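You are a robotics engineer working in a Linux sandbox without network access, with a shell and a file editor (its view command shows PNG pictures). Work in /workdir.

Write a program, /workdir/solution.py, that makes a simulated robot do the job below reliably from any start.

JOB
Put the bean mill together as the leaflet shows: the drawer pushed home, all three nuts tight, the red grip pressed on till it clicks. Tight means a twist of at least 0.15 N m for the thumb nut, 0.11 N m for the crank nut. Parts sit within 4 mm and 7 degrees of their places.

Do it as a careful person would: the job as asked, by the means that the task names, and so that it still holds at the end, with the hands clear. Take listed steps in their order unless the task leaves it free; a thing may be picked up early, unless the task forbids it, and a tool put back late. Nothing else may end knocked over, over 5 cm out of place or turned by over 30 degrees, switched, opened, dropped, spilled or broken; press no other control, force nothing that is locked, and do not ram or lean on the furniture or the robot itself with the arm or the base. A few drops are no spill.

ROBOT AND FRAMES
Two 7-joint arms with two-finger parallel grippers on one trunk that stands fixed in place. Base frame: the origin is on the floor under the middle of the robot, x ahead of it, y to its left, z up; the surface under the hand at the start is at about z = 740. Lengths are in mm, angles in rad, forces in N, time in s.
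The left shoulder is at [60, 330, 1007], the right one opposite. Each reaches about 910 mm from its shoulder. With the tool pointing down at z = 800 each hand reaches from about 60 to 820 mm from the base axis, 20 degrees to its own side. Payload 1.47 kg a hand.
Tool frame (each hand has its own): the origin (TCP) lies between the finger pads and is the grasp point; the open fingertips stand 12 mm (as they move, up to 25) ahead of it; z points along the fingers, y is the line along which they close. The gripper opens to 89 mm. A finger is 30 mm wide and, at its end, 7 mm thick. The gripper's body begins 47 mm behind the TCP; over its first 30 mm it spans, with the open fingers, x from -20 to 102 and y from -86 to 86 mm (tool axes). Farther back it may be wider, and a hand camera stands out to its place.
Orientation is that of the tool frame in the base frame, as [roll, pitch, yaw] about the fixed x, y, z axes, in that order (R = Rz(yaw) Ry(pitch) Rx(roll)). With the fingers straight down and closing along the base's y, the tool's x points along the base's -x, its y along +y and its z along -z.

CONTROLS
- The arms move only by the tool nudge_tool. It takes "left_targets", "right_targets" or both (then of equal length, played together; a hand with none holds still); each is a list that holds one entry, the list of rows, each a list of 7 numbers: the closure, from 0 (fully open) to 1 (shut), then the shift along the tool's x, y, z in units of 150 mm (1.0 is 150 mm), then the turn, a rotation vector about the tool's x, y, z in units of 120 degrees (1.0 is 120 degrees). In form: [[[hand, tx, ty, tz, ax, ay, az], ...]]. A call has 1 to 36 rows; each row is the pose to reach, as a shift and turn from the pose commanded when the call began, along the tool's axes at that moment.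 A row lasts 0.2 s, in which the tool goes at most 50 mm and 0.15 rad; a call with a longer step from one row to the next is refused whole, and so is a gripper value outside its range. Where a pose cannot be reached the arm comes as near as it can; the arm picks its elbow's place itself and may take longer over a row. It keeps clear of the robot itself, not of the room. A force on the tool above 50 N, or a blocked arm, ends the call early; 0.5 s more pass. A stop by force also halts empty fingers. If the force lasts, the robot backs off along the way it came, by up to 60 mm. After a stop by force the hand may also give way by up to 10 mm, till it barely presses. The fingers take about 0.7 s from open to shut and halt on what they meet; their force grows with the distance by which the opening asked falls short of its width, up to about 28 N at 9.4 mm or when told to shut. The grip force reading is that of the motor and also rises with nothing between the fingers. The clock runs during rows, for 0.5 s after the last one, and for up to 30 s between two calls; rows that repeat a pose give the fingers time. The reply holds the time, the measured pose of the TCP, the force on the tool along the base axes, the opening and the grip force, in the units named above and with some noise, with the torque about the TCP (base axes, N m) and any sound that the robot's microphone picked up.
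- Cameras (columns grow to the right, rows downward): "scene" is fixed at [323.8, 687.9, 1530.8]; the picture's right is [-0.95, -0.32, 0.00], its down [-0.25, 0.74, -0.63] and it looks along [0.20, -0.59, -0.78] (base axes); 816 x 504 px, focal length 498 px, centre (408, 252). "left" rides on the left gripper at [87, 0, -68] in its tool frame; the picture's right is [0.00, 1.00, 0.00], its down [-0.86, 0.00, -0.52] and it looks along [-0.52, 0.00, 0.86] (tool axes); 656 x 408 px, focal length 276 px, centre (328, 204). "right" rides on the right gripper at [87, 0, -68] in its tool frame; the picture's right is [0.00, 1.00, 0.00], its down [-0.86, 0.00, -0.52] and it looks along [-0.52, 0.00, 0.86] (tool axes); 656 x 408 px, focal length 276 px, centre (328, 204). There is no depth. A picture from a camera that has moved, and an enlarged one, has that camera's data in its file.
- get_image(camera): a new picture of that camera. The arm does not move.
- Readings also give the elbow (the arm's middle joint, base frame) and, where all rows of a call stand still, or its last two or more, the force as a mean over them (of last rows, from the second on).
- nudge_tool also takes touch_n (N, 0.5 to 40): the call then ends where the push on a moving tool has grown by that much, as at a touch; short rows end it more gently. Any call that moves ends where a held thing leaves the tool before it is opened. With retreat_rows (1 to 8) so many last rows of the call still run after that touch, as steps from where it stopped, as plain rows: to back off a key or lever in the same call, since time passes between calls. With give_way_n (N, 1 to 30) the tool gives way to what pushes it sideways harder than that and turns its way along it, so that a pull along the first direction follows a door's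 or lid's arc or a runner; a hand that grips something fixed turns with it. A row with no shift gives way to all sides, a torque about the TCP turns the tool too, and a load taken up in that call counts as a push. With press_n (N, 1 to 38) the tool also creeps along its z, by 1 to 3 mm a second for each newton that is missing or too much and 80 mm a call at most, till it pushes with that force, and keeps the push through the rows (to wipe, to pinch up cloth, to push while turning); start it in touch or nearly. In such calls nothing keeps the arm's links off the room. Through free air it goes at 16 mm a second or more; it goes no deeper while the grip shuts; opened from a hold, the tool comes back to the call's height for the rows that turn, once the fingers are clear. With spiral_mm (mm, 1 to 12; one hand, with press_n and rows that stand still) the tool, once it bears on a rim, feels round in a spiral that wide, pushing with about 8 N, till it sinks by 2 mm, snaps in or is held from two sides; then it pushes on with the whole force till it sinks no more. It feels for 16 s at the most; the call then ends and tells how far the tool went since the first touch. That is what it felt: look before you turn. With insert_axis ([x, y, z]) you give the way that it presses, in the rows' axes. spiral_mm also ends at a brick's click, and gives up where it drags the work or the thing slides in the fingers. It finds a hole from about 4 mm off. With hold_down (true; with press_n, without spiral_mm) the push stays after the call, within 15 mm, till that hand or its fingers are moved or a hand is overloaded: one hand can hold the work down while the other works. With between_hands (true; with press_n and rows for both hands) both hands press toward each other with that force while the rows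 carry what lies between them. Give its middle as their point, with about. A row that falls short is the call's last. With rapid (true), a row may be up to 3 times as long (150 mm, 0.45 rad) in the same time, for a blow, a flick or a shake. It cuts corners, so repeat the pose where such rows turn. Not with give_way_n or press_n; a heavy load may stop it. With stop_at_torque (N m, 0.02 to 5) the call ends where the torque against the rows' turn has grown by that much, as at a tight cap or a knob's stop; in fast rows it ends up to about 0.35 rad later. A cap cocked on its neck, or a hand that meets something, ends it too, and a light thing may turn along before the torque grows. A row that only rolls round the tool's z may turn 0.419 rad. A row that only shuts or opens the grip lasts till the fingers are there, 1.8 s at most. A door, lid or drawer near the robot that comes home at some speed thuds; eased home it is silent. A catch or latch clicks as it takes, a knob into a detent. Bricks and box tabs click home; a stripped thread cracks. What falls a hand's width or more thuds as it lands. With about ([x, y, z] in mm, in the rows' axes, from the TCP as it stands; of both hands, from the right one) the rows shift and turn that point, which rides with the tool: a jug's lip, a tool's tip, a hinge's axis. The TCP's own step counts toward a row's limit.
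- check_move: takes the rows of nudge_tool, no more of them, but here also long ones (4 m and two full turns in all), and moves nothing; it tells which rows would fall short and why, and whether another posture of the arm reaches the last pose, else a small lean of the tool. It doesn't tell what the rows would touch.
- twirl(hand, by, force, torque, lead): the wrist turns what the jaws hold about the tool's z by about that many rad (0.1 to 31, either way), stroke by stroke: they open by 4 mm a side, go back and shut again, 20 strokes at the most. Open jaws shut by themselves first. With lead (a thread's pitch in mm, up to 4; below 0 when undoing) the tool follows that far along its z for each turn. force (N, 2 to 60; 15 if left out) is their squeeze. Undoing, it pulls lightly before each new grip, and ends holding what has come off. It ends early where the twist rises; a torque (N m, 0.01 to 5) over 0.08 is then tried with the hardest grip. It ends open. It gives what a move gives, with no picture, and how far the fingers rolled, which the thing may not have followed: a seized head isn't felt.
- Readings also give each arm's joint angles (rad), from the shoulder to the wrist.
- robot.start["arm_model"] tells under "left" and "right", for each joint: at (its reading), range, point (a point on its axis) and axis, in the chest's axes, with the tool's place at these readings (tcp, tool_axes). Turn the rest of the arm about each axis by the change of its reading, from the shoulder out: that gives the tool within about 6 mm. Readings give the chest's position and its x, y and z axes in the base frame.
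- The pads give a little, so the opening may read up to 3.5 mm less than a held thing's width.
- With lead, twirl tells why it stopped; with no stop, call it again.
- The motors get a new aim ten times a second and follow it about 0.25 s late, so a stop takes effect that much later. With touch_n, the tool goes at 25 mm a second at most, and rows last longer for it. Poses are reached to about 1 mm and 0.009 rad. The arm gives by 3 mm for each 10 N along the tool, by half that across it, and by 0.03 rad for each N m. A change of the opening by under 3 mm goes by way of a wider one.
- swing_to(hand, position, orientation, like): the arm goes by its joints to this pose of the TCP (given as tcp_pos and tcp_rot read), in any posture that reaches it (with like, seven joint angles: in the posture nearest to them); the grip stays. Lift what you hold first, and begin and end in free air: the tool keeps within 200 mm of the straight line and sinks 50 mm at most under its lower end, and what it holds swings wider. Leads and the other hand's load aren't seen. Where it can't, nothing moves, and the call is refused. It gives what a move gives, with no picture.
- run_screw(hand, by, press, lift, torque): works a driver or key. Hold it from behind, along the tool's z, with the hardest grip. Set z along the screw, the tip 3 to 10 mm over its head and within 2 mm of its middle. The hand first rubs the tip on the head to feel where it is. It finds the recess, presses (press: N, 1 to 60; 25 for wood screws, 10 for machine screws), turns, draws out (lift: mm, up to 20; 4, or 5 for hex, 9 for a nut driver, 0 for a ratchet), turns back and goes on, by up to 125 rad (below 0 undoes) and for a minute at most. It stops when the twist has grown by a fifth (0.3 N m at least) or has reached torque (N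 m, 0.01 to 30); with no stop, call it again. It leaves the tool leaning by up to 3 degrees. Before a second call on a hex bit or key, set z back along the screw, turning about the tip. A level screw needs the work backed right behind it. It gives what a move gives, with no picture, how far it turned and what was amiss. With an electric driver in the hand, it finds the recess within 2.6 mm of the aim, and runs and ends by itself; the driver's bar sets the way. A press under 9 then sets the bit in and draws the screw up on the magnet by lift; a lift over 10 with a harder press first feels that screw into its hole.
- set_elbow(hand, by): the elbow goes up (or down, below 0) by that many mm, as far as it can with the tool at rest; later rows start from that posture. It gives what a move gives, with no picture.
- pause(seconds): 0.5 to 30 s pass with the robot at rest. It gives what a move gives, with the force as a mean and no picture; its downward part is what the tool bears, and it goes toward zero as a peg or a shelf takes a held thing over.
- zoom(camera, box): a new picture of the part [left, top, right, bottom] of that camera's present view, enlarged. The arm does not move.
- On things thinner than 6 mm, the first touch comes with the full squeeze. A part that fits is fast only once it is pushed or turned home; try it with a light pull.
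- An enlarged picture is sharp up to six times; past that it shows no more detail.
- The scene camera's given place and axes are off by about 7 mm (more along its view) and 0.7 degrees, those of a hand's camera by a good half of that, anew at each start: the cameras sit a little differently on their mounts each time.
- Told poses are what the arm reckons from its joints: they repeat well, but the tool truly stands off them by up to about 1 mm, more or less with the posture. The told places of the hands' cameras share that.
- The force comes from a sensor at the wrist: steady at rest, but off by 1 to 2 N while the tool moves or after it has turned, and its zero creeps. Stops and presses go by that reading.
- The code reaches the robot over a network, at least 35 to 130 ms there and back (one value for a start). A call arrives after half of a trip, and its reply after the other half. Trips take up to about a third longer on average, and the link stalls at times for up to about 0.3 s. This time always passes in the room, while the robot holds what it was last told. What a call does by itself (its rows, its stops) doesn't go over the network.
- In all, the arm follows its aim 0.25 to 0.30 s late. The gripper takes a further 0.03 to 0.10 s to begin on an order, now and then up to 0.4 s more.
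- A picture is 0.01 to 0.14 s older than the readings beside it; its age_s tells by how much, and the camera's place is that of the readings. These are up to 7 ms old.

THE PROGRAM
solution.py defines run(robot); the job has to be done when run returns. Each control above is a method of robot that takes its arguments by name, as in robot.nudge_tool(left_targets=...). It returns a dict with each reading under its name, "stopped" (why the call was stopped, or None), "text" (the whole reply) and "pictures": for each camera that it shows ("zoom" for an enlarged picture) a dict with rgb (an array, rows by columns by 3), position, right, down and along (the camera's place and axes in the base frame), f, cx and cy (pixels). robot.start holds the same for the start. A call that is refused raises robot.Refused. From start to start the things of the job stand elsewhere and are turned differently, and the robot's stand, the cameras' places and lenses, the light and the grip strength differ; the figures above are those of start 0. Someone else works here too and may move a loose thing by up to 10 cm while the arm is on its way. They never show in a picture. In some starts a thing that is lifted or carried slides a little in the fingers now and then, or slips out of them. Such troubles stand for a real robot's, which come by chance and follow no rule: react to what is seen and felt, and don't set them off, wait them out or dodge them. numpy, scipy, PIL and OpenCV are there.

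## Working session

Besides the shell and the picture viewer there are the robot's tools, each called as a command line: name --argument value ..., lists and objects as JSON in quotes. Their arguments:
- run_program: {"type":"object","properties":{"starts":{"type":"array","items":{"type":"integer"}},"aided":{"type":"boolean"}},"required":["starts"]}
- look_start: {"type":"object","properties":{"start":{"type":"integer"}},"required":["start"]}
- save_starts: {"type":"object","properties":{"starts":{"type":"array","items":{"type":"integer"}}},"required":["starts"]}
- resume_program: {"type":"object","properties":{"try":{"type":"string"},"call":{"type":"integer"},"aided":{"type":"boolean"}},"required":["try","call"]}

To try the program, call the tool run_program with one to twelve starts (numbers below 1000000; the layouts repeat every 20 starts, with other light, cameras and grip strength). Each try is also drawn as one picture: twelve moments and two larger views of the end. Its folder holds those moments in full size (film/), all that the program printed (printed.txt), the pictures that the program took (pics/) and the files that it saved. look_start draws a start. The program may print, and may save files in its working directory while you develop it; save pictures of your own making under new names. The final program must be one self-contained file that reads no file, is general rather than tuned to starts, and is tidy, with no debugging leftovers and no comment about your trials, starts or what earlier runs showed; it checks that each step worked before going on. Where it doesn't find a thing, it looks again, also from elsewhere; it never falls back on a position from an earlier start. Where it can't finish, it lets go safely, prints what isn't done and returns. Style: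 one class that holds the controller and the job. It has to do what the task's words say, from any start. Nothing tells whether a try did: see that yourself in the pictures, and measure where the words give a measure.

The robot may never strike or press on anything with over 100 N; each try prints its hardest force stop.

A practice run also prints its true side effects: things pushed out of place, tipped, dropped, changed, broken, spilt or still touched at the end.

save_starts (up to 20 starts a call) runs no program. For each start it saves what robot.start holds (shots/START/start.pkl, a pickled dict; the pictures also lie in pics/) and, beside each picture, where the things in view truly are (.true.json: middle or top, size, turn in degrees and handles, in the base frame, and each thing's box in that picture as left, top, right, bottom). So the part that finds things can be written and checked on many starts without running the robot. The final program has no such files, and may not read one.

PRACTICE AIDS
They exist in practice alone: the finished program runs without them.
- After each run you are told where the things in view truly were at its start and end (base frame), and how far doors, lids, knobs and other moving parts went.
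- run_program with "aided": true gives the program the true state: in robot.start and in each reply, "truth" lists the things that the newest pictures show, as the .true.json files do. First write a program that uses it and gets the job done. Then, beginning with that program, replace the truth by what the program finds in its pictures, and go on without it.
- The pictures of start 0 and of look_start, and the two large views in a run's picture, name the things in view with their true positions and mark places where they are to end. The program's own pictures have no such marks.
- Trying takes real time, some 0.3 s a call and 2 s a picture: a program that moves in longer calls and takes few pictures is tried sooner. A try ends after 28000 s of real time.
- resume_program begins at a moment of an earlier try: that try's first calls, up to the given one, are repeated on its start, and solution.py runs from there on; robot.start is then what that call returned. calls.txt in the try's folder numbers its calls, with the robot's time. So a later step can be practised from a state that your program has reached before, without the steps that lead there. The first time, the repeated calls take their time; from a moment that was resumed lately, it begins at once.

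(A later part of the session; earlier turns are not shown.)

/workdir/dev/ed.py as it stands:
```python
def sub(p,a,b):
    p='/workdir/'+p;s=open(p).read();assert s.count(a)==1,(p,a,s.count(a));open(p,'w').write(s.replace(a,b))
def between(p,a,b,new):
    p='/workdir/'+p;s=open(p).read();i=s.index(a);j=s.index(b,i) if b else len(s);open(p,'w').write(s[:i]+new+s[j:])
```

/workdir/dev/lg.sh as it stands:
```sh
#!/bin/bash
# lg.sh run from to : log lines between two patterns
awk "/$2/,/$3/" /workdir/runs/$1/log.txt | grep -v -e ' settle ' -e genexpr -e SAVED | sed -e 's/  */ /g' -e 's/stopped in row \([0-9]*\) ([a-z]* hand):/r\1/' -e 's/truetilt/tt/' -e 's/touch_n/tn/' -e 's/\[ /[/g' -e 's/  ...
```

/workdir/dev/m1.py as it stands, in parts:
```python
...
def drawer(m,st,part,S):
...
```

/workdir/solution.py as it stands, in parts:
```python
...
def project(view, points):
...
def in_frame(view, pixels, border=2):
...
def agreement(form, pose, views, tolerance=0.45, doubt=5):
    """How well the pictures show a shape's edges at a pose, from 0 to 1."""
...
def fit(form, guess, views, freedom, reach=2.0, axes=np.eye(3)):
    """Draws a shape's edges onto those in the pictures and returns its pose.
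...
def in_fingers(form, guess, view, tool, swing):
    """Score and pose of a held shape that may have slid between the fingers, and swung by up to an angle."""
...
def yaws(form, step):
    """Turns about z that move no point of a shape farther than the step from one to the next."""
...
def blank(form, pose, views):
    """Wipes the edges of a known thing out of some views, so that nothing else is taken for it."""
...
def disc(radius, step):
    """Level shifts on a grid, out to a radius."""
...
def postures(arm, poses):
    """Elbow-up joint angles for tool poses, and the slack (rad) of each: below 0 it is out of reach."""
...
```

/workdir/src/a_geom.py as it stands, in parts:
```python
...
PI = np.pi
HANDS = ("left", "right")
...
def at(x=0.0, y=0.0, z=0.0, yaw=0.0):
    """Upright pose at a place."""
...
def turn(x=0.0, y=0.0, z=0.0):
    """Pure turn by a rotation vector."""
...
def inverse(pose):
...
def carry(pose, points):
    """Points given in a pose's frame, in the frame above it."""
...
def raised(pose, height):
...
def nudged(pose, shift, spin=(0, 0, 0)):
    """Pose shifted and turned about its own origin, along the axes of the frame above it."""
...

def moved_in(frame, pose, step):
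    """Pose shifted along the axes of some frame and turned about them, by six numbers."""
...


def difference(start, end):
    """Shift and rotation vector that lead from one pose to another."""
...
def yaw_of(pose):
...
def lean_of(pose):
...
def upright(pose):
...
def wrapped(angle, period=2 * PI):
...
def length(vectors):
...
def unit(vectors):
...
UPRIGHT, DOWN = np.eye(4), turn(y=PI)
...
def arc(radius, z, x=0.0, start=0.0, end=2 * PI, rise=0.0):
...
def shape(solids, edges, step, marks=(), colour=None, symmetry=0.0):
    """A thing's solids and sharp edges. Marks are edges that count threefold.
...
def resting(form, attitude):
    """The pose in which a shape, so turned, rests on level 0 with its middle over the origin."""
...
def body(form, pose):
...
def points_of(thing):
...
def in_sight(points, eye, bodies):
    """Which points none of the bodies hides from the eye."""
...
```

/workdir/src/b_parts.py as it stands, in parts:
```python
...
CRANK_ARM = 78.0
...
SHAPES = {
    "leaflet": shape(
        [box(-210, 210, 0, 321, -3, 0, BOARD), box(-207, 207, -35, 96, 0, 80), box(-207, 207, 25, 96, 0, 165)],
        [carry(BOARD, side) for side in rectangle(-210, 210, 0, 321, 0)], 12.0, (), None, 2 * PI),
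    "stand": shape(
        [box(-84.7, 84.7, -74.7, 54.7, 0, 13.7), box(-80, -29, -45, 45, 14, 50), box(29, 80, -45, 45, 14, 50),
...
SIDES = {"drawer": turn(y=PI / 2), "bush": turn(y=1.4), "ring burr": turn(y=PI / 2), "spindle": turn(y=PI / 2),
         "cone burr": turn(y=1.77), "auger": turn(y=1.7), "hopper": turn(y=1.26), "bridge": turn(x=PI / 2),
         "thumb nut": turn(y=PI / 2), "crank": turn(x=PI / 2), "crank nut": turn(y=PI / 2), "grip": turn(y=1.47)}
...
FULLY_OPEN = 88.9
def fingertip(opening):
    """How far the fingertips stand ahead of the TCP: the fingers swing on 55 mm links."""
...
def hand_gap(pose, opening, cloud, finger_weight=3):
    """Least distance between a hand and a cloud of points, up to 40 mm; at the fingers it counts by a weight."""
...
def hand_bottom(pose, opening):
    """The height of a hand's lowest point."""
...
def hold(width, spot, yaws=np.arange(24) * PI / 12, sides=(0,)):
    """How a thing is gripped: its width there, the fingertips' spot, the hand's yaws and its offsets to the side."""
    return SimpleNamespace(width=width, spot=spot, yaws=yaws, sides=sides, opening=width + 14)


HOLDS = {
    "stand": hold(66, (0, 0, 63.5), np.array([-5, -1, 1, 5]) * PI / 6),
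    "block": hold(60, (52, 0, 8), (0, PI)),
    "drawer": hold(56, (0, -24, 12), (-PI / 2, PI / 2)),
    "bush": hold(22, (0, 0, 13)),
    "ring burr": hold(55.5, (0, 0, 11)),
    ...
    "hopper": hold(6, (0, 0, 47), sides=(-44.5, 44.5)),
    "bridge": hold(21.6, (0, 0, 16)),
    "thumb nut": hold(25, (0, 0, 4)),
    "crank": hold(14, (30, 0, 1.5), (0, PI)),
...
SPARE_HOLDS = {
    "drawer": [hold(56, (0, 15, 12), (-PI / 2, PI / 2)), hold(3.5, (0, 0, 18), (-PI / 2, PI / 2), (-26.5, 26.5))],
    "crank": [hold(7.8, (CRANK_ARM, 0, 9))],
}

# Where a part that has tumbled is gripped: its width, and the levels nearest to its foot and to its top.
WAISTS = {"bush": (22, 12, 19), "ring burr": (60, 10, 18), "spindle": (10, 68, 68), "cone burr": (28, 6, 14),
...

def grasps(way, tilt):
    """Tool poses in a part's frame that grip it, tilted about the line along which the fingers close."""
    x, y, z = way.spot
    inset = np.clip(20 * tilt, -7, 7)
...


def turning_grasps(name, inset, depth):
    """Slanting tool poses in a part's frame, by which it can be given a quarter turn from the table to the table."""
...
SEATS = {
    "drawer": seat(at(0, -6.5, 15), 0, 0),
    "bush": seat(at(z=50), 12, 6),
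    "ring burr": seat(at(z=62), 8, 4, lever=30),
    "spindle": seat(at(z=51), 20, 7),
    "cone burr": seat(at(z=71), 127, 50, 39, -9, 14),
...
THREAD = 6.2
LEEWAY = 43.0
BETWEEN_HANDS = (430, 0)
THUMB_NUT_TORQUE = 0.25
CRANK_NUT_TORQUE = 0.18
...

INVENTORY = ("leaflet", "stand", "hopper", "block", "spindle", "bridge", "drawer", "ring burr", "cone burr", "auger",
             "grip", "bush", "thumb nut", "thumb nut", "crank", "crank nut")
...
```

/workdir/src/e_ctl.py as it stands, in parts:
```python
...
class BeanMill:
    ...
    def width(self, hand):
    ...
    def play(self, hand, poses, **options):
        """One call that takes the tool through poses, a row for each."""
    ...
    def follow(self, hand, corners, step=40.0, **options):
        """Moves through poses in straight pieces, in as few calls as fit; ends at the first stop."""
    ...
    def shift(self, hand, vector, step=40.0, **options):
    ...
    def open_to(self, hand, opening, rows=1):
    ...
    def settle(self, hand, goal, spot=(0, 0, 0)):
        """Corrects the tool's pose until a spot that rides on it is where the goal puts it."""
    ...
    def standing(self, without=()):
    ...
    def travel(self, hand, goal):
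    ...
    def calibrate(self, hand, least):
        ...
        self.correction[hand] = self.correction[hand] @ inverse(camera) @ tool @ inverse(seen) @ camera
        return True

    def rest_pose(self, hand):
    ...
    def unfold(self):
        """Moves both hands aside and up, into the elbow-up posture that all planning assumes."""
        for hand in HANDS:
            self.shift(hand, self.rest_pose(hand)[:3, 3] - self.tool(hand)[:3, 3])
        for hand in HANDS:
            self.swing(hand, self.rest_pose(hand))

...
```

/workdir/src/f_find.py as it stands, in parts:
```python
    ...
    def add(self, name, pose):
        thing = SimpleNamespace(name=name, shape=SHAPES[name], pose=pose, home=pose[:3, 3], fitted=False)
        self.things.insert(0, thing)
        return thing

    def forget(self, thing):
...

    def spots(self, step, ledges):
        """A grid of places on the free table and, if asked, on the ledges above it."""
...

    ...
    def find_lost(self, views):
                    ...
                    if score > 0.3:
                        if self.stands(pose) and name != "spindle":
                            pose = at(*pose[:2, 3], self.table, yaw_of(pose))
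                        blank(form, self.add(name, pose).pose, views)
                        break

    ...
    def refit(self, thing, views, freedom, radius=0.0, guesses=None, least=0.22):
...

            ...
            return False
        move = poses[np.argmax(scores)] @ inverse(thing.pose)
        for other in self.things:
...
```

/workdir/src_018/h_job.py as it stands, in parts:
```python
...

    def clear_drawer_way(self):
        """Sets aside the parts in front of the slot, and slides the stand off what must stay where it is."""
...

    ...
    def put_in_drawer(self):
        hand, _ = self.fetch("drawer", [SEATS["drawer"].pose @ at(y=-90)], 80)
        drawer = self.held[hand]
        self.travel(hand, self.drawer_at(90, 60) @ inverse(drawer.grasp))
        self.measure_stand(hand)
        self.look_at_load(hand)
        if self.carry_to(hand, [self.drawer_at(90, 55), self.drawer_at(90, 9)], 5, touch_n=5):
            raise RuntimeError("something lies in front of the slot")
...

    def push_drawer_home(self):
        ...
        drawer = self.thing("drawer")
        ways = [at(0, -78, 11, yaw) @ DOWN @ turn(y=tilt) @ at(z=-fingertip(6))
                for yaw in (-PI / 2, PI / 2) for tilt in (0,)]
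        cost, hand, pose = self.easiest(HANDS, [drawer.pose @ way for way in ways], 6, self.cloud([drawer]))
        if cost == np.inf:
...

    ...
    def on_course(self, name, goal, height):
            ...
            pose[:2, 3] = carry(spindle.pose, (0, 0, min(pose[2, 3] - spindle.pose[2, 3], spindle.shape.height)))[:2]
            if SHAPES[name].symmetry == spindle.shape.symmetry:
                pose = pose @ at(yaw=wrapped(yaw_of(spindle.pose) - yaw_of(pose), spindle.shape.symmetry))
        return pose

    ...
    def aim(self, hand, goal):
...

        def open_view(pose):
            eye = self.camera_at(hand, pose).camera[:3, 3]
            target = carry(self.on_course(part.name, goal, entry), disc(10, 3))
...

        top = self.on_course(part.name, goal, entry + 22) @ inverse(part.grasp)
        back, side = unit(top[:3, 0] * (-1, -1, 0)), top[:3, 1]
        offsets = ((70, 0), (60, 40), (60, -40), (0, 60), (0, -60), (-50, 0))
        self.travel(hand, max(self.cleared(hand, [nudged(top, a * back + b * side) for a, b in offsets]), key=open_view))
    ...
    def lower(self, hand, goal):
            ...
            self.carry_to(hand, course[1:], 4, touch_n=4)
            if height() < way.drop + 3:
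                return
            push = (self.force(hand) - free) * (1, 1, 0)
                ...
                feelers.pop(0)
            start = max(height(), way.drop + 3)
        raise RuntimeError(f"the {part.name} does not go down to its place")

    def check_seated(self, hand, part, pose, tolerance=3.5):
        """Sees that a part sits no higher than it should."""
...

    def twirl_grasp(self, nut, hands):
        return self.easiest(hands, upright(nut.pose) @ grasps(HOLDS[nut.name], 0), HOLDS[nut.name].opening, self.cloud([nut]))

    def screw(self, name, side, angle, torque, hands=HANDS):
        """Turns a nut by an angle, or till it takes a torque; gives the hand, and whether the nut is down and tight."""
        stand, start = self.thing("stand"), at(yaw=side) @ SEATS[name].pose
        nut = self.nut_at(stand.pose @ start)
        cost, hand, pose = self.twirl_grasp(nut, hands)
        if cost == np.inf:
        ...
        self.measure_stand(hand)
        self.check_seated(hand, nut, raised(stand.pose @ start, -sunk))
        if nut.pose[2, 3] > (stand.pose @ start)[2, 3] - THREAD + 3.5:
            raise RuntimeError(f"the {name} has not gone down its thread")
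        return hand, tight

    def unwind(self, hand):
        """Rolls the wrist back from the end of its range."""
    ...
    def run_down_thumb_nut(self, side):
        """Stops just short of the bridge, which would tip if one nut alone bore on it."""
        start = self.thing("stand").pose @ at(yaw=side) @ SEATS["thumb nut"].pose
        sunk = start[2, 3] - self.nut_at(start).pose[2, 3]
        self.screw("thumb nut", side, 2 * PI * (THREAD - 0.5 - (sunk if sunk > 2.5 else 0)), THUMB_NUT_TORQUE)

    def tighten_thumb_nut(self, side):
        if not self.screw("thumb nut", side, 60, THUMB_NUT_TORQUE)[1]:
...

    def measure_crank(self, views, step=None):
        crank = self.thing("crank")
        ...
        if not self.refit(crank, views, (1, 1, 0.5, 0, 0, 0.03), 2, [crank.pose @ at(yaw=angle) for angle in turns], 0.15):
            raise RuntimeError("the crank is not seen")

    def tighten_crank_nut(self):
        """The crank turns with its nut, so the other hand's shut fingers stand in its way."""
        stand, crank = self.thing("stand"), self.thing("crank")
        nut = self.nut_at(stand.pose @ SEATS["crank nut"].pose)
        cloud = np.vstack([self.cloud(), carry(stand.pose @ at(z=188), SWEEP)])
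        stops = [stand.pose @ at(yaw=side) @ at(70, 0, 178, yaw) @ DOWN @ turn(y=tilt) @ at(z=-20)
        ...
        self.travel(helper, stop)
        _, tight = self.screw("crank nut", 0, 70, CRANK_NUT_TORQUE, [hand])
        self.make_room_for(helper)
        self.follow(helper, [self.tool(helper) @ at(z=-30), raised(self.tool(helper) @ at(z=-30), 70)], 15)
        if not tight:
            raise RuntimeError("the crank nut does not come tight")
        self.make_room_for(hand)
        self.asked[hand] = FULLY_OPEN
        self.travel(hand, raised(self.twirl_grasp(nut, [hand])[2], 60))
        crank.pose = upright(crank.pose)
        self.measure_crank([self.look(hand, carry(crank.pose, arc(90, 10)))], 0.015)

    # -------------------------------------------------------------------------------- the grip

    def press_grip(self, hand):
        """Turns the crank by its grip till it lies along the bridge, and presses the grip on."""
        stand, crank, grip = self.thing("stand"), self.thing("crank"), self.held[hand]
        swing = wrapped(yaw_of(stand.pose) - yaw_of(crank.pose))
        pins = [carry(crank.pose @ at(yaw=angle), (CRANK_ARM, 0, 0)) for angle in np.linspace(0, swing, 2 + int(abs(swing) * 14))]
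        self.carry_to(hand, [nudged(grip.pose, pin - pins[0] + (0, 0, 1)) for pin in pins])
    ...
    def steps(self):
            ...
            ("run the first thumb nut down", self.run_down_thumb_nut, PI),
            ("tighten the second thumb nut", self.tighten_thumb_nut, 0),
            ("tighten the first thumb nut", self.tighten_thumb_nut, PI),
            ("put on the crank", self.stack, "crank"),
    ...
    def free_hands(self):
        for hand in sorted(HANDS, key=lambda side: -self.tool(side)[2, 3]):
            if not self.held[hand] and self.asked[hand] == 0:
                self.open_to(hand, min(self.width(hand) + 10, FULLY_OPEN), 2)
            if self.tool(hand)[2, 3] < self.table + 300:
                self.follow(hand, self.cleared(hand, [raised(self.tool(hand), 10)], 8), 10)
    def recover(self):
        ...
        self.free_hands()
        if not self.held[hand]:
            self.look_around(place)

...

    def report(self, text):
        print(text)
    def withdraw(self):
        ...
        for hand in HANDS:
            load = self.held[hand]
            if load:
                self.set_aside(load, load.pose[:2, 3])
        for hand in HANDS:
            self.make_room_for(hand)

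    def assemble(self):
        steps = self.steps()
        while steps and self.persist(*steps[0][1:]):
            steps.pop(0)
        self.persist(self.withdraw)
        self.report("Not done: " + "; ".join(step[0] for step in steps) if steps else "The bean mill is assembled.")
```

```bash
cd /workdir && dev/lg.sh 018_start69 'STEP 11' 'Trouble' 200 | tail -22; cat dev/t21.py dev/t11.py
```

```text
 #344 t570 hover l [412.7 88.9 953.8] w21.6 F[-0.3 0.4 -2.5] 
 #346 t573 lower l [412.7 89.7 948.4] w21.6 F[0.1 0.1 -1.8] tn=4 r7 TOUCH 
 #347 t574 lower l [413.1 89.9 953.4] w21.6 F[-0.1 0.3 -2.3] 
 fit bridge in lower pics [119] same 0.24 moved [0. 0. -0.] [0. -0. 0.] -> [414. 90.8 911.7] yaw 86.2 lean 0.1 ERR [0. -0.2 0.7] yaw -5 tt 0
 #349 t577 hover l [413.1 88.3 953.7] w21.6 F[0.1 0.1 -2.2] 
 #351 t580 lower l [414.3 89.6 948.6] w21.6 F[-0.1 -0.1 -2.] tn=4 r7 TOUCH 
 #352 t581 lower l [414. 90.1 953.2] w21.6 F[0. -0.1 -2.] 
 fit bridge in lower pics [120] same 0.24 moved [0.1 0.1 -0.] [0. -0. -0.] -> [415. 91.1 911.5] yaw 87.2 lean 0.1 ERR [0. 0.1 0.5] yaw -5 tt 0
 #354 t584 hover l [411.7 89.2 953.5] w21.6 F[0. 0. -1.9] 
 #358 t588 lower l [412.4 90.8 948.4] w21.2 F[0. 0.2 -2.4] tn=4 r7 TOUCH 
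 #359 t589 lower l [412.3 90.3 953.1] w21.2 F[0.1 0.2 -1.9] 
 fit bridge in lower pics [121] same 0.24 moved [-0. 0.2 -0.] [-0. -0. -0.] -> [413.3 91.4 911.3] yaw 87.2 lean 0.1 ERR [0.3 -0.6 0.3] yaw -6 tt 0
 #361 t592 hover l [413.5 91. 953.9] w21.2 F[0.1 -0.2 -2.1] 
 #363 t595 lower l [414.5 91.9 948.5] w20.3 F[-0.1 -0.1 -2.1] tn=4 r7 TOUCH 
 #364 t596 lower l [414.4 91.7 953.2] w20.3 F[0. -0.5 -2.2] 
 fit bridge in lower pics [122] same 0.21 moved [0. 0.1 -0.] [0. -0. 0.] -> [415.4 92.9 911.4] yaw 87.2 lean 0.1 ERR [0.4 -0. 0.4] yaw -14 tt 2
 #366 t599 hover l [411.4 87. 953.6] w20.3 F[0.2 0. -1.5] 
 #368 t604 lower l [411.9 87.7 922.7] w20.3 F[-0.1 0.1 -2.] tn=4 r20 TOUCH 
 #369 t606 open_to l [412. 87.6 922.8] w31.1 F[-0.1 -0.2 0.1] 
 #370 t607 let_go l [412. 87.7 1006.2] w31.1 F[0.2 -0.2 0.] 
 fit bridge in check_seated pics [123] ok 0.21 moved [0.1 -0.7 5.9] [0. 0. -0.] -> [414.4 90.3 885.6] yaw 87.1 lean 0.0 ERR [1.4 1.3 5.6] yaw -15 tt 0
!! Trouble: the bridge does not sit in its place.
exec(open('/workdir/dev/lib.py').read())
def err(name,pose,e):
    T=[t for t in e['truth'] or [] if t['name'] in NAMES and NAMES[t['name']][0]==name]
    if not T: return '',0
    t=min(T,key=lambda t:length(t['centre']-pose[:3,3]))
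    mid=carry(pose,(*-np.array(NAMES[t['name']][1]),SHAPES[name].height/2));y=np.degrees(wrapped(yaw_of(pose)-np.radians(t['yaw']),SHAPES[name].symmetry or 1e-9))
    bad=length(mid-t['centre'])>2.2 or abs(np.degrees(lean_of(pose))-t['tilt'])>2 or abs(y)>2
    return f"{((mid-t['centre'])@e['tool'][:3,:3]).round(1)} y{y:.0f} l{np.degrees(lean_of(pose)):.0f}/{t['tilt']}"+' BAD'*int(bad),bad
for run in sys.argv[1:]:
  V,view,fits,truth=load_run('runs/018_start'+run)
  for f0,f in zip(fits,fits[1:]):
    if not f['held']: continue
    e=V[f['pics'][0]];v=view(e);form=SHAPES[f['name']];tool=e['tool']
    if f0['where']=='take_hold':
        p=f['pose'];g=inverse(tool)@p
        s,q=in_fingers(form,p,v,tool,0);seem=inverse(p)@q;d,r=difference(p,q)
        s2,q2=in_fingers(form,p,v,tool,.3);d2,r2=difference(p,q2)
        print(run,f['name'][:7],f['pics'],'REF %.2f %.2f %.2f'%(agreement(form,p,[v],.3),s,s2),err(f['name'],p,e)[0],'|',(d@tool[:3,:3]).round(1),np.degrees(r@tool[:3,:3]).round(1),*(('|',(d2@tool[:3,:3]).round(1),np.degrees(r2@tool[:3,:3]).round(1),err(f['name'],q2,e)[0]) if s2>s+.01 or f['name']=='hopper' else ()),flush=True);n=0
from lib import *
def mosaic(vs,s=.7):
    X,Y=np.mgrid[960:170:-1/s,620:-480:-1/s];P=np.stack([X,Y,X*0+748],-1);best=np.full(X.shape,1e9);M=np.zeros(X.shape+(3,),np.uint8)
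    for v in vs:
        px=project(v,P);d=np.where(in_frame(v,px),length(P-v.camera[:3,3]),1e9);k=d<best;best[k]=d[k];M[k]=sample((255*(rgb_of(v)[...,::-1]/255)**.6).astype(np.uint8),px)[k]
    return M,lambda p:np.c_[(620-p[:,1])*s,(960-p[:,0])*s].astype(np.int32)
ORDER=['leaflet','stand','hopper','block','bridge','drawer','ring burr','cone burr','auger','grip','bush','thumb nut','thumb nut','crank','crank nut']
for run in sorted(glob.glob('../runs/015*'))[int(sys.argv[1])::int(sys.argv[2])]:
    V,view,fits,truth=load_run(run);th=things_from_truth(truth)
    vs=[view(e) for e in V.values() if not np.allclose(e['correction'],np.eye(4))]
    out=[];cloud=np.zeros((1,3));t0=time.time();M,tr=mosaic(vs)
    for name in ORDER:
        form=SHAPES[name];blur=.8+form.radius/45;spots=np.mgrid[190:930:1.7*blur,-450:560:1.7*blur,740:741].reshape(3,-1).T
        spots=spots[cKDTree(cloud[:,:2]).query(spots[:,:2],distance_upper_bound=11)[0]>10]
        f=sightings(form,vs,spots,blur);cloud=np.vstack([cloud,carry(f[0][1],form.cloud)]);T=[t.pose for t in th if t.name==name]
        s,p=f[0];b=[s for s,q in f if length(p[:3,3]-q[:3,3])>8 or (form.symmetry>PI and abs(wrapped(yaw_of(p)-yaw_of(q)))>1)]
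        q=min(T,key=lambda q:length(p[:3,3]-q[:3,3])) if T else None
        e='?' if q is None else f"({length(p[:3,3]-q[:3,3]):.0f},{np.degrees(wrapped(yaw_of(p)-yaw_of(q),form.symmetry or 1e-9)):.0f})"
        if q is not None and length(p[:3,3]-q[:3,3])<4 and abs(wrapped(yaw_of(p)-yaw_of(q),form.symmetry or 1e-9))<.08: e=''
        out.append(f"{name[:7]}{e}:{s:.2f}|{max(b,default=0):.2f}");blank(form,p,vs)
        if name=='block': blank(SHAPES['spindle'],raised(p,4),vs)
        cv2.polylines(M,[cv2.convexHull(tr(carry(p,form.cloud)))],True,(255,0,255))
        if name=='leaflet':
            for s,q in f[1:]:
                if s>.5: cv2.polylines(M,[cv2.convexHull(tr(carry(q,form.cloud)))],True,(255,0,0))
    cv2.imwrite(f'/tmp/mos{run[-2:]}.png',M)
    print(run[-2:],f'{time.time()-t0:.0f}s',' '.join(out).replace('0.','.'),flush=True)
```

```bash
cd /workdir && cat >> src/e_ctl.py <<'E'

    def flipped(self, hand):
        return abs(self.state[f"{hand}_joint angles"][4]) > 1.6

    def rest(self, hand):
        if length(self.tool(hand)[:3, 3] - self.rest_pose(hand)[:3, 3]) > 20:
            self.travel(hand, self.rest_pose(hand))
        if self.flipped(hand) or abs(self.state[f"{hand}_joint angles"][2]) > 1.0:
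            self.swing(hand, self.rest_pose(hand))

    def make_room_for(self, hand):
        """Takes the other hand out of the way, and this one out of a posture with the wrist bent the wrong way."""
        self.rest(HANDS[hand == "left"])
        if self.flipped(hand) and not self.held[hand]:
            self.rest(hand)

E
cat > src/g_handle.py <<'E'
    # -------------------------------------------------------------------------------- planning

    def effort(self, hand, poses, opening, cloud, rise, slant=1.05):
        """How awkward it is to come down on each of an array of tool poses; infinite where it can't be done."""
        costs = np.full(poses.shape[:-2], np.inf)
        steep = (poses[..., 2, 2] < -np.cos(slant)) & (np.abs(poses[..., 2, 1]) < 0.6)
        if not steep.any():
            return costs
        _, first, back = np.unique(poses[steep].round(2) + 0, axis=0, return_index=True, return_inverse=True)
        distinct = poses[steep][first]
        joints, slack = postures(self.arms[hand], np.concatenate([distinct, raised(distinct, rise)]))
        slack, (bend, roll) = slack.reshape(2, -1).min(0), np.abs(joints[:len(distinct), 5:].T)
        across = -np.sign(self.arms[hand].points[0, 1]) * distinct[:, 1, 3]
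        cost = 3 * np.maximum(0.3 - np.minimum(slack, bend), 0) + 0.15 * roll + np.maximum(across, 0) / 300
        for number, pose in enumerate(distinct):
            possible = slack[number] > 0 and across[number] < 260 and hand_bottom(pose, opening) > self.table + 0.3
            gap = hand_gap(pose, opening, cloud) if possible else 0
            cost[number] += 12 / gap + 6 * abs(pose[2, 1]) if gap > 3 else np.inf
        costs[steep] = cost[back.ravel()]
        return costs

    def easiest(self, hands, poses, opening, cloud):
        """The cost, the hand and the pose for the least awkward of some tool poses."""
        costs = np.array([self.effort(hand, np.array(poses), opening, cloud, 60, 1.25) for hand in hands])
        hand, number = np.unravel_index(costs.argmin(), costs.shape)
        return costs.min(), hands[hand], poses[number]

    def holder(self, part):
        return next((hand for hand in HANDS if self.held[hand] is part), None)

    def choices(self, part, spare_holds):
        """The ways to grip a part: an extra cost, the hold and its grasps."""
        if self.holder(part):
            yield 0, part.hold, inverse(part.grasp)[None]
        elif lean_of(part.pose) < TUMBLED:
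            for number, way in enumerate([HOLDS[part.name], *spare_holds]):
                for tilt in (0, 0.25, -0.25, 0.4, 0.55, -0.55):
                    yield max(4 * tilt, -6 * tilt) + 3 * number, way, grasps(way, tilt)
        else:
            way = hold(WAISTS[part.name][0], None)
            for extra, inset, depth in ((0, 0, 8), (1.5, 10, 6), (4, 13, 3)):
                options = turning_grasps(part.name, inset, depth)
                yield extra, way, options[[hand_gap(grasp, way.opening, part.shape.cloud) > 3 for grasp in options]]

    def plan(self, part, goals, rise, spare_holds):
        """The easiest way to take a part to one of some poses, or None: its cost, hand, hold, grasp and goal."""
        threaded = part.name in ("cone burr", "auger") and goals[0][2, 3] > self.table + 60
        cloud, best = self.cloud([part, self.thing("spindle")] if threaded else [part]), None
        for extra, way, options in self.choices(part, spare_holds):
            for hand in [self.holder(part)] if self.holder(part) else HANDS:
                if best and best.cost < extra + 0.6:
                    continue
                taking = np.full(len(options), float(extra))
                if not self.holder(part):
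                    taking += self.effort(hand, part.pose @ options, way.opening, cloud, 70)
                usable = options[np.isfinite(taking)]
                cost = self.effort(hand, np.array(goals)[:, None] @ usable, way.width + 9, cloud, rise)
                cost += taking[np.isfinite(taking)]
                if cost.min(initial=np.inf) < (best.cost if best else np.inf):
                    goal, grasp = np.unravel_index(cost.argmin(), cost.shape)
                    best = SimpleNamespace(cost=cost.min(), hand=hand, hold=way, grasp=usable[grasp], goal=goals[goal])
        return best

    def room_for(self, thing, pose, others):
        """How far a thing at a pose is from a tree of level points, up to 40 mm; 0 if it might be off the table."""
        points = carry(pose, thing.shape.cloud[::len(thing.shape.cloud) // 80 + 1])[:, :2]
        on_table = (points @ self.ground[:, :2].T + self.ground[:, 2]).max() < 0
        return min(others.query(points, distance_upper_bound=40)[0].min(), 40) if on_table else 0

    def free_places(self, part, attitudes, near, taboo):
        """Groups of poses in which a part can rest clear of all else and of some taboo points, the best first."""
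        others = cKDTree(np.vstack([self.cloud([part]), taboo])[:, :2])
        level = self.table + (11 if lean_of(part.pose) > TUMBLED else 0)
        attitudes, places = [resting(part.shape, attitude) for attitude in attitudes], []
        for x, y, _ in disc(400, 20) + (*near, 0):
            poses = at(x, y, level) @ attitudes
            rooms = np.array([self.room_for(part, pose, others) for pose in poses])
            if rooms.max() > 12:
                places.append((np.hypot(x - near[0], y - near[1]) - 5 * rooms.max(), poses[rooms > 0.8 * rooms.max()]))
        places = [poses for _, poses in sorted(places, key=lambda entry: entry[0])]
        return [np.vstack(group) for group in (places[:4], places[4:40:4], places[40:400:30]) if group]

    def can_raise(self, part, lying, cloud):
        """Whether a hand can come at a lying part from the side of its top, to stand it up."""
        spot = at(*carry(lying, part.shape.middle), np.arctan2(lying[1, 2], lying[0, 2])) @ turn(y=0.75)
        poses = [spot @ at(yaw=side) @ DOWN @ at(z=-25) for side in (0, PI)]
        return self.easiest(HANDS, poses, WAISTS[part.name][0] + 14, cloud)[0] < 3

    def resting_places(self, part, near, taboo):
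        """Groups of poses in which to put a part down: upright, or else on its side if it has tumbled."""
        turns = np.array([at(yaw=angle) for angle in np.arange(8) * PI / 4])
        if part.name != "spindle":
            yield from self.free_places(part, at(yaw=yaw_of(part.pose)) @ turns, near, taboo)
        elif self.holder(part):
            yield raised(self.thing("block").pose, 4) @ turns
        if lean_of(part.pose) > TUMBLED:
            sides = np.vstack([at(yaw=heading) @ SIDES[part.name] @ turns for heading in (-PI / 2, PI / 2, PI)])
            cloud = self.cloud([part])
            for group in self.free_places(part, sides, near, taboo):
                yield [pose for pose in group if self.can_raise(part, pose, cloud)]

    # -------------------------------------------------------------------------------- handling

    def measure_part(self, hand, part):
        form = part.shape
        if abs(part.pose[2, 2]) < 0.97 or part.name in ("stand", "block", "drawer", "bridge", "crank"):
            turns = np.linspace(-0.08, 0.08, 7)
        else:
            turns = yaws(form, 1.5)
        turns = np.r_[turns, turns + PI] if part.name == "drawer" else turns
        view = self.look(hand, points_of(part), 8 + form.radius / 5)
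        if not self.refit(part, [view], (3, 3, 0, 0, 0, 0.1), 7, [nudged(part.pose, 0, (0, 0, yaw)) for yaw in turns]):
            raise RuntimeError(f"the {part.name} is not where it was")

    def close_on(self, part, plan, clear):
        hand, way, goal = plan.hand, plan.hold, part.pose @ plan.grasp
        self.follow(hand, [drawn_back(goal, clear)])
        touched = self.follow(hand, [drawn_back(goal, 0.5)], 5, touch_n=6)["stopped"]
        if touched and self.tool(hand)[2, 3] > goal[2, 3] + 2.5:
            raise RuntimeError(f"the fingers met something on the way to the {part.name}")
        self.open_to(hand, 0, 2)
        if abs(self.width(hand) + 1 - way.width) > way.leeway:
            raise RuntimeError(f"the fingers did not close on the {part.name}")
        part.grasp = inverse(self.tool(hand)) @ part.pose
        part.grasp[1, 3] = inverse(plan.grasp)[1, 3]
        part.hold, part.bias, self.held[hand] = way, 0.0, part

    def take_hold(self, part, goals, rise, spare_holds=()):
        """Grips a part so that it can go to one of some poses; gives the plan, or None if there is no way to."""
        for _ in range(3):
            plan = self.plan(part, goals, rise, spare_holds)
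            if plan is None or self.holder(part):
                return plan
            planned = part.pose @ plan.grasp
            clear = points_of(part)[:, 2].max() - hand_bottom(planned, plan.hold.opening) + 6
            self.make_room_for(plan.hand)
            self.asked[plan.hand] = plan.hold.opening
            self.travel(plan.hand, drawn_back(planned, clear + 25))
            self.measure_part(plan.hand, part)
            if length(difference(planned, part.pose @ plan.grasp)[1]) < 0.3:
                self.close_on(part, plan, clear)
                return plan
        raise RuntimeError(f"it is not clear how the {part.name} is turned")

    def pick_up(self, part, goals, rise, spare_holds=()):
        """Like take_hold, and lifts the part after noting how it looks in the fingers."""
        lifted, plan = self.holder(part), self.take_hold(part, goals, rise, spare_holds)
        if plan is None or lifted:
            return plan
        hand, tool = plan.hand, self.tool(plan.hand)
        view = self.look(hand, points_of(part), 12)
        if self.refit(part, [view], (1, 1, 0, 0, 0, 0.05), 3, least=0.18):
            seeming, pinch = in_fingers(part.shape, part.pose, view, tool, 0.1)[1], carry(tool, (0, 0, 22))
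            sunk = carry(seeming @ inverse(part.pose), pinch)[2] - pinch[2]
            part.bias = np.clip(sunk / min(unit(pinch - view.camera[:3, 3])[2], -0.5), -3, 3)
            part.grasp = inverse(tool) @ part.pose
        if self.follow(hand, self.cleared(hand, [raised(tool, 30)], 8), 8, touch_n=14)["stopped"]:
            self.follow(hand, [tool], 3, touch_n=20)
            self.let_go(hand, 10)
            raise RuntimeError(f"the {part.name} is stuck")
        return plan

    def look_at_load(self, hand):
        """Checks how the held part sits in the fingers; tells whether it has slid.

        One picture tells a part's distance poorly, so the error in that is taken from when it was gripped.
        """
        part, tool = self.held[hand], self.tool(hand)
        view = self.look(hand, points_of(part), 12)
        bias = part.bias * unit(carry(tool, (0, 0, 22)) - view.camera[:3, 3])
        before = nudged(part.pose, bias)
        score, pose = in_fingers(part.shape, before, view, tool, 0.45)
        if score < 0.18:
            raise RuntimeError(f"the {part.name} is not seen in the fingers")
        same = fit(part.shape, before, [view], (0.3, 0.3, 0, 0, 0, 0), 0.6, view.camera)
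        slid = agreement(part.shape, same, [view], 0.3) < score - 0.05 or length(difference(before, same)[0]) > 1
        part.pose = nudged(pose if slid else same, -bias)
        part.grasp = inverse(tool) @ part.pose
        return slid

    def let_go(self, hand, rise):
        part, self.held[hand] = self.held[hand], None
        self.open_to(hand, max(part.hold.width, self.width(hand)) + 9, 2)
        self.follow(hand, [drawn_back(self.tool(hand), rise)], 15)

    def carry_to(self, hand, poses, step=40.0, **options):
        """Moves the held part through poses; tells whether it met something."""
        grasp = inverse(self.held[hand].grasp)
        return bool(self.follow(hand, [pose @ grasp for pose in poses], step, **options)["stopped"])

    def hover(self, hand, pose):
        """Brings the held part exactly to a pose."""
        grasp = self.held[hand].grasp
        self.carry_to(hand, [pose], 12)
        self.settle(hand, pose @ inverse(grasp), grasp[:3, 3])

    def set_aside(self, part, near, taboo=np.empty((0, 3)), tries=3):
        """Puts a part on a free place of the table, upright if it can; tells whether there is a way to."""
        sure, spare_holds = self.stands(part.pose), SPARE_HOLDS.get(part.name, ())
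        groups = (goals for goals in self.resting_places(part, near, taboo) if len(goals))
        plan = next(filter(None, (self.pick_up(part, goals, 60, spare_holds) for goals in groups)), None)
        if plan is None:
            return False
        hand, goal = plan.hand, plan.goal
        self.travel(hand, raised(goal, 30) @ inverse(part.grasp))
        try:
            self.look_at_load(hand)
        except RuntimeError:
            if not self.held[hand]:
                raise
            sure = False
        self.hover(hand, raised(goal, 25))
        if self.carry_to(hand, [raised(goal, 8)], 4, touch_n=5):
            if tries > 1:
                self.shift(hand, (0, 0, 30), 8)
                return self.set_aside(part, near, np.vstack([taboo, points_of(part)]), tries - 1)
        else:
            self.carry_to(hand, [raised(goal, -18)], 1.5, touch_n=4)
        self.let_go(hand, part.shape.height + 20)
        if sure and self.stands(part.pose):
            part.pose = goal
        else:
            self.forget(part)
            self.look_around(goal[:2, 3])
        return True

    def slide(self, thing, goals):
        """Slides the stand or the block over the table to one of some poses; tells whether there is a way to."""
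        before, plan = thing.pose, self.take_hold(thing, goals, 60)
        if plan is None:
            return False
        self.shift(plan.hand, (plan.goal[:3, 3] - thing.pose[:3, 3]) * (1, 1, 0), 3)
        self.let_go(plan.hand, thing.shape.height - plan.hold.spot[2] + 20)
        for rider in self.standing([thing]):
            if length(rider.pose[:2, 3] - before[:2, 3]) < 10:
                rider.pose = thing.pose @ inverse(before) @ rider.pose
        return True

    def thin_out(self, part):
        """Moves the nearest thing that hems a part in."""
        own = cKDTree(points_of(part)[:, :2])
        for thing in sorted(self.standing([part]), key=lambda other: own.query(points_of(other)[:, :2])[0].min())[:4]:
            if thing.name == "block":
                others = cKDTree(self.cloud([thing, self.thing("spindle")])[:, :2])
                goals = [at(*thing.home + shift, yaw_of(thing.pose)) for shift in disc(LEEWAY, 6)]
                goals = [goal for goal in goals if self.room_for(thing, goal, others) > 6]
                if goals and self.slide(thing, sorted(goals, key=lambda goal: -self.room_for(thing, goal, own))[:3]):
                    return
            elif thing.name in SEATS and thing.name != "spindle" and not thing.fitted:
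                if self.set_aside(thing, thing.pose[:2, 3], disc(60, 10) + part.pose[:3, 3]):
                    return

    def fetch(self, name, goals, rise):
        """Takes up a loose part so that it can go to one of some poses on the stand; gives the hand and that pose."""
        for _ in range(7):
            part, stand = self.thing(name, False), self.thing("stand").pose
            if name == "spindle" or self.holder(part) or self.stands(part.pose):
                plan = self.pick_up(part, [stand @ goal for goal in goals], rise)
                if plan:
                    return plan.hand, inverse(stand) @ plan.goal
            if not self.set_aside(part, BETWEEN_HANDS):
                self.thin_out(part)
        raise RuntimeError(f"no hand can take the {name} to its place")

E
cat > /tmp/e3.py <<'E'
exec(open('/workdir/dev/ed.py').read())
sub('src/a_geom.py','''def moved_in(frame''','''def drawn_back(tool, distance):
    """Tool pose moved upward, as steeply as it can between the planes of its pads."""
    return nudged(tool, distance * unit(np.array([0, 0, 1]) - tool[2, 1] * tool[:3, 1]))


def moved_in(frame''')
sub('src/b_parts.py','''    return SimpleNamespace(width=width, spot=spot, yaws=yaws, sides=sides, opening=width + 14)
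''','''    leeway = min(3.5, width / 2) if spot else width / 2
    return SimpleNamespace(width=width, leeway=leeway, spot=spot, yaws=yaws, sides=sides, opening=width + 14)
''')
sub('src/b_parts.py','''    "bridge": hold(21.6, (0, 0, 16)),
''','''    "bridge": hold(21.6, (0, 0, 3), (0, PI)),
''')
sub('src/b_parts.py','''    "crank": [hold(7.8''','''    "bridge": [hold(21.6, (0, 0, 16))],
    "crank": [hold(7.8''')
between('src/b_parts.py','# Where a part that has tumbled','\n\ndef grasps','''# A part that leans by more than this has tumbled.
TUMBLED = 0.7

# Where a part that has tumbled is gripped: its width, and the levels nearest to its foot and to its top.
WAISTS = {"drawer": (56, 12, 20), "bush": (22, 12, 19), "ring burr": (60, 10, 18), "spindle": (10, 68, 68),
          "cone burr": (28, 6, 14), "auger": (37, 8, 15), "hopper": (68, 6, 8), "bridge": (21.6, 24, 24),
          "thumb nut": (25, 6, 13), "crank": (22, 4, 9), "crank nut": (22, 7, 15), "grip": (24.8, 16, 26)}
''')
sub('src/f_find.py','''                        if self.stands(pose) and name != "spindle":
                            pose = at(*pose[:2, 3], self.table, yaw_of(pose))
                        blank(form, self.add(name, pose).pose, views)
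''','''                        blank(form, self.add(name, self.grounded(name, pose)).pose, views)
''')
sub('src/f_find.py','''    def spots(self''','''    def grounded(self, name, pose):
        """A measured pose, put right on the table if it is close to that."""
        gap = carry(pose, SHAPES[name].cloud)[:, 2].min() - self.table
        if abs(gap) > 4 or name == "spindle" and lean_of(pose) < TUMBLED:
            return pose
        return at(*pose[:2, 3], self.table, yaw_of(pose)) if self.stands(pose) else raised(pose, -gap)

    def spots(self''')
sub('src/f_find.py','''        thing = SimpleNamespace(name=name, shape=SHAPES[name], pose=pose, home=pose[:3, 3], fitted=False)
        self.things.insert(0, thing)
        return thing
''','''        last = self.last_seen.get(name, pose)
        thing = SimpleNamespace(name=name, shape=SHAPES[name], pose=last, home=pose[:3, 3], fitted=False)
        self.things.insert(0, thing)
        self.relocate(thing, pose)
        return thing

    def relocate(self, thing, pose):
        """Notes a thing's new pose. The parts that are fitted go with the stand."""
        for other in self.things:
            if thing.name == "stand" and other.fitted:
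                other.pose = pose @ inverse(thing.pose) @ other.pose
        thing.pose = pose
''')
between('src/f_find.py','        move = poses[np.argmax(scores)]','        return True\n','''        self.relocate(thing, poses[np.argmax(scores)])
''')
H='src/h_job.py'
sub(H,'''    def clear_drawer_way(self):''','''    def peer(self, hand, near, target):
        """Carries the held part to where, around a tool pose, the camera sees most of some points past it."""
        part = self.held[hand]

        def open_view(pose):
            view = self.camera_at(hand, pose)
            seen = in_sight(target, view.camera[:3, 3], [body(part.shape, pose @ part.grasp)])
            seen &= in_frame(view, project(view, target))
            return seen.mean() + 2 * (self.slack(hand, [pose])[0] > 0) - 0.15 * (length((pose - near)[:2, 3]) > 100)

        back, side = unit(near[:3, 0] * (-1, -1, 0)), near[:3, 1]
        self.travel(hand, max(self.cleared(hand, [nudged(near, a * back + b * side) for a, b in PEERS]), key=open_view))

    def clear_drawer_way(self):''')
sub(H,'''        drawer = self.held[hand]
        self.travel(hand, self.drawer_at(90, 60) @ inverse(drawer.grasp))
        self.measure_stand(hand)
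        self.look_at_load(hand)
''','''        stand, drawer = self.thing("stand"), self.held[hand]
        self.peer(hand, self.drawer_at(90, 60) @ inverse(drawer.grasp), carry(stand.pose, stand.shape.points))
        self.measure_stand(hand)
        self.look_at_load(hand)
        self.travel(hand, self.drawer_at(90, 60) @ inverse(drawer.grasp))
''')
sub(H,'''        ways = [at(0, -78, 11, yaw) @ DOWN @ turn(y=tilt) @ at(z=-fingertip(6))
                for yaw in (-PI / 2, PI / 2) for tilt in (0,)]
''','''        ways = [at(0, -78, 11, yaw) @ DOWN @ at(z=-fingertip(6)) for yaw in (-PI / 2, PI / 2)]
''')
sub(H,'''            if SHAPES[name].symmetry == spindle.shape.symmetry:
                pose = pose @ at(yaw=wrapped(yaw_of(spindle.pose) - yaw_of(pose), spindle.shape.symmetry))
''','''            if SEATS[name].square:
                pose = pose @ at(yaw=wrapped(yaw_of(spindle.pose) - yaw_of(pose), PI / 2))
''')
between(H,'''        def open_view(pose):
            eye''','        self.measure_stand(hand)\n','''        top = self.on_course(part.name, goal, entry + 22) @ inverse(part.grasp)
        self.peer(hand, top, carry(self.on_course(part.name, goal, entry), disc(10, 3)))
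''')
sub(H,'if height() < way.drop + 3:\n','if height() < way.caught:\n')
sub(H,'start = max(height(), way.drop + 3)','start = max(height(), way.caught)')
between(H,'    def check_seated','    def twirl_grasp','''    def check_seated(self, hand, part, pose):
        """Sees that a part sits no higher than it should."""
        part.pose = pose
        view, guesses = self.look(hand, points_of(part), 12), [raised(pose, z) for z in range(-2, 30)]
        seen = self.refit(part, [view], (0.4, 0.4, 2, 0, 0, 0.03), 0.6, guesses, 0.4 if part.name == "hopper" else 0.15)
        return seen and part.pose[2, 3] - pose[2, 3] < 3.5

    def part_at(self, name, pose):
        """The part of a name that is known to sit at a pose on the stand, if there is one."""
        for part in self.standing():
            x, y, z = part.pose[:3, 3] - carry(self.thing("stand").pose, pose[:3, 3])
            if part.name == name and np.hypot(x, y) < 7 and -10 < z < 3.5 and lean_of(part.pose) < 0.15:
                return part
        return None

    def put_on(self, name, pose):
        """Puts a part on the mill from above, and gives it."""
        way = SEATS[name]
        if way.square:
            pose = pose @ at(yaw=yaw_of(self.thing("spindle").pose) - yaw_of(self.thing("stand").pose))
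        step = PI / 2 if way.square else SHAPES[name].symmetry or PI / 12
        goals = [pose @ at(0, 0, way.drop, angle) for angle in np.arange(0, 2 * PI - 0.01, step)]
        hand, goal = self.fetch(name, goals, way.entry - way.drop + 35)
        part, goal = self.held[hand], raised(goal, -way.drop)
        self.aim(hand, goal)
        self.clicked = False
        self.lower(hand, goal)
        if name == "grip":
            self.press_grip(hand)
        self.let_go(hand, way.entry - way.drop + 25)
        part.pose = self.on_course(name, goal, 0)
        if not (name == "grip" and self.clicked or self.check_seated(hand, part, part.pose)):
            self.forget(part)
            raise RuntimeError(f"the {name} does not sit in its place")
        return part

    def stack(self, name, side=0.0):
        """Sees to it that a part sits on the mill, and gives it."""
        pose = at(yaw=side) @ SEATS[name].pose
        part = self.part_at(name, pose) or self.put_on(name, pose)
        part.fitted = True
        if name == "bridge":
            spindle = self.thing("spindle")
            spindle.pose = upright(spindle.pose)
        return part

    # -------------------------------------------------------------------------------- the nuts

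''')
between(H,'    def twirl_grasp','        cost, hand, pose = self.twirl_grasp(nut, hands)','''    def twirl_grasp(self, nut, hands):
        way = HOLDS[nut.name]
        return self.easiest(hands, upright(nut.pose) @ grasps(way, 0), way.opening, self.cloud([nut]))

    def screw(self, name, side, angle, torque, hands=HANDS):
        """Turns a nut by an angle, or till it takes a torque; tells whether it is tight."""
        nut, stand, start = self.stack(name, side), self.thing("stand"), at(yaw=side) @ SEATS[name].pose
''')
between(H,'        self.check_seated(hand, nut, raised','    def unwind','''        self.check_seated(hand, nut, raised(stand.pose @ start, -sunk))
        if nut.pose[2, 3] > (stand.pose @ start)[2, 3] - THREAD + 3.5 or not tight and angle > 2 * PI * THREAD:
            self.forget(nut)
            raise RuntimeError(f"the {name} has not gone down its thread")

''')
sub(H,'"""Turns a nut by an angle, or till it takes a torque; tells whether it is tight."""','"""Turns a nut by an angle, or till it takes a torque, as it must if the angle outruns the thread."""')
sub(H,'''        start = self.thing("stand").pose @ at(yaw=side) @ SEATS["thumb nut"].pose
        sunk = start[2, 3] - self.nut_at(start).pose[2, 3]
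''','''        sunk = (self.thing("stand").pose @ SEATS["thumb nut"].pose - self.stack("thumb nut", side).pose)[2, 3]
''')
between(H,'    def tighten_thumb_nut','    def measure_crank','')
sub(H,'''        stand, crank = self.thing("stand"), self.thing("crank")
        nut = self.nut_at(stand.pose @ SEATS["crank nut"].pose)
''','''        nut, stand, crank = self.stack("crank nut"), self.thing("stand"), self.thing("crank")
''')
between(H,'        _, tight = self.screw("crank nut"','    # ----','''        self.screw("crank nut", 0, 70, CRANK_NUT_TORQUE, [hand])
        self.rest(hand)
        self.follow(helper, [self.tool(helper) @ at(z=-30), raised(self.tool(helper) @ at(z=-30), 70)], 15)
        self.rest(helper)

    def find_crank(self):
        """Sees which way the crank points after it has turned with its nut."""
        crank = self.thing("crank")
        _, hand, pose = self.twirl_grasp(self.stack("crank nut"), HANDS)
        self.make_room_for(hand)
        self.asked[hand] = FULLY_OPEN
        self.travel(hand, raised(pose, 60))
        self.measure_stand(hand)
        crank.pose = upright(crank.pose)
        self.measure_crank([self.look(hand, carry(crank.pose, arc(90, 10)))], np.arange(0, 2 * PI, 0.015))

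''')
sub(H,'nut, stand, crank = self.stack("crank nut"), self.thing("stand"), self.thing("crank")','nut, stand = self.stack("crank nut"), self.thing("stand")')
between(H,'    def measure_crank','            raise RuntimeError("the crank is not seen")','''    def measure_crank(self, views, turns=np.linspace(-0.06, 0.06, 7)):
        crank = self.thing("crank")
        guesses = [crank.pose @ at(yaw=angle) for angle in turns]
        if not self.refit(crank, views, (1, 1, 0.5, 0, 0, 0.03), 2, guesses, 0.15):
''')
between(H,'        pins = [carry(crank.pose','    # ----','''        angles = np.linspace(0, swing, 2 + int(abs(swing) * 14))
        pins = [carry(crank.pose @ at(yaw=angle), (CRANK_ARM, 0, 0)) for angle in angles]
        self.carry_to(hand, [nudged(grip.pose, pin - pins[0] + (0, 0, 1)) for pin in pins])
        crank.pose = crank.pose @ at(yaw=swing)
        for force in (6, 12, 20, 28):
            self.play(hand, [self.tool(hand)] * 10, press_n=force)
            if self.clicked:
                return
        self.play(hand, [self.tool(hand)] * 10, press_n=1)
        fast = self.shift(hand, (0, 0, 5), 0.5, touch_n=3)["stopped"]
        self.shift(hand, (0, 0, -8), 1, touch_n=5)
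        if not fast and not self.clicked:
            raise RuntimeError("the grip does not click on")

    def put_on_grip(self):
        self.find_crank()
        side = yaw_of(self.thing("crank").pose) - yaw_of(self.thing("stand").pose)
        self.put_on("grip", at(yaw=side) @ SEATS["grip"].pose).fitted = True

''')
sub(H,'self.tighten_thumb_nut, 0)','self.screw, "thumb nut", 0, 60, THUMB_NUT_TORQUE)')
sub(H,'self.tighten_thumb_nut, PI)','self.screw, "thumb nut", PI, 60, THUMB_NUT_TORQUE)')
between(H,'        if not self.held[hand]:\n            self.look_around','    def report','''        load = self.held[hand]
        if load and load.name != "spindle":
            self.set_aside(load, load.home[:2])
        if not self.held[hand]:
            self.look_around(place)

    def persist(self, action, *arguments):
        """Tries a step several times; tells whether it worked."""
        for attempt in range(6):
            try:
                if attempt:
                    self.recover()
                action(*arguments)
                return True
            except Exception as trouble:
                self.report(f"Trouble: {trouble}.")
        return False

''')
sub(H,'''        for hand in HANDS:
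            self.make_room_for(hand)

    def assemble''','''        for hand in sorted(HANDS, key=lambda side: -self.tool(side)[2, 3]):
            self.rest(hand)

    def assemble''')
sub('src/b_parts.py','''INVENTORY = (''','''# Offsets (back, aside) from which a hand may look past its load.
PEERS = ((70, 0), (60, 40), (60, -40), (0, 60), (0, -60), (-50, 0), (0, 110), (0, -110), (130, 0), (-130, 0))

INVENTORY = (''')
E
python3 /tmp/e3.py && ./build.sh >/dev/null; awk 'length>120{print FILENAME": "FNR": "length}' src/*.py; python3 -m pyflakes solution.py 2>&1 | head
```

```text
src/h_job.py: 30: 122
src/h_job.py: 33: 122
python3.13: No module named pyflakes
```

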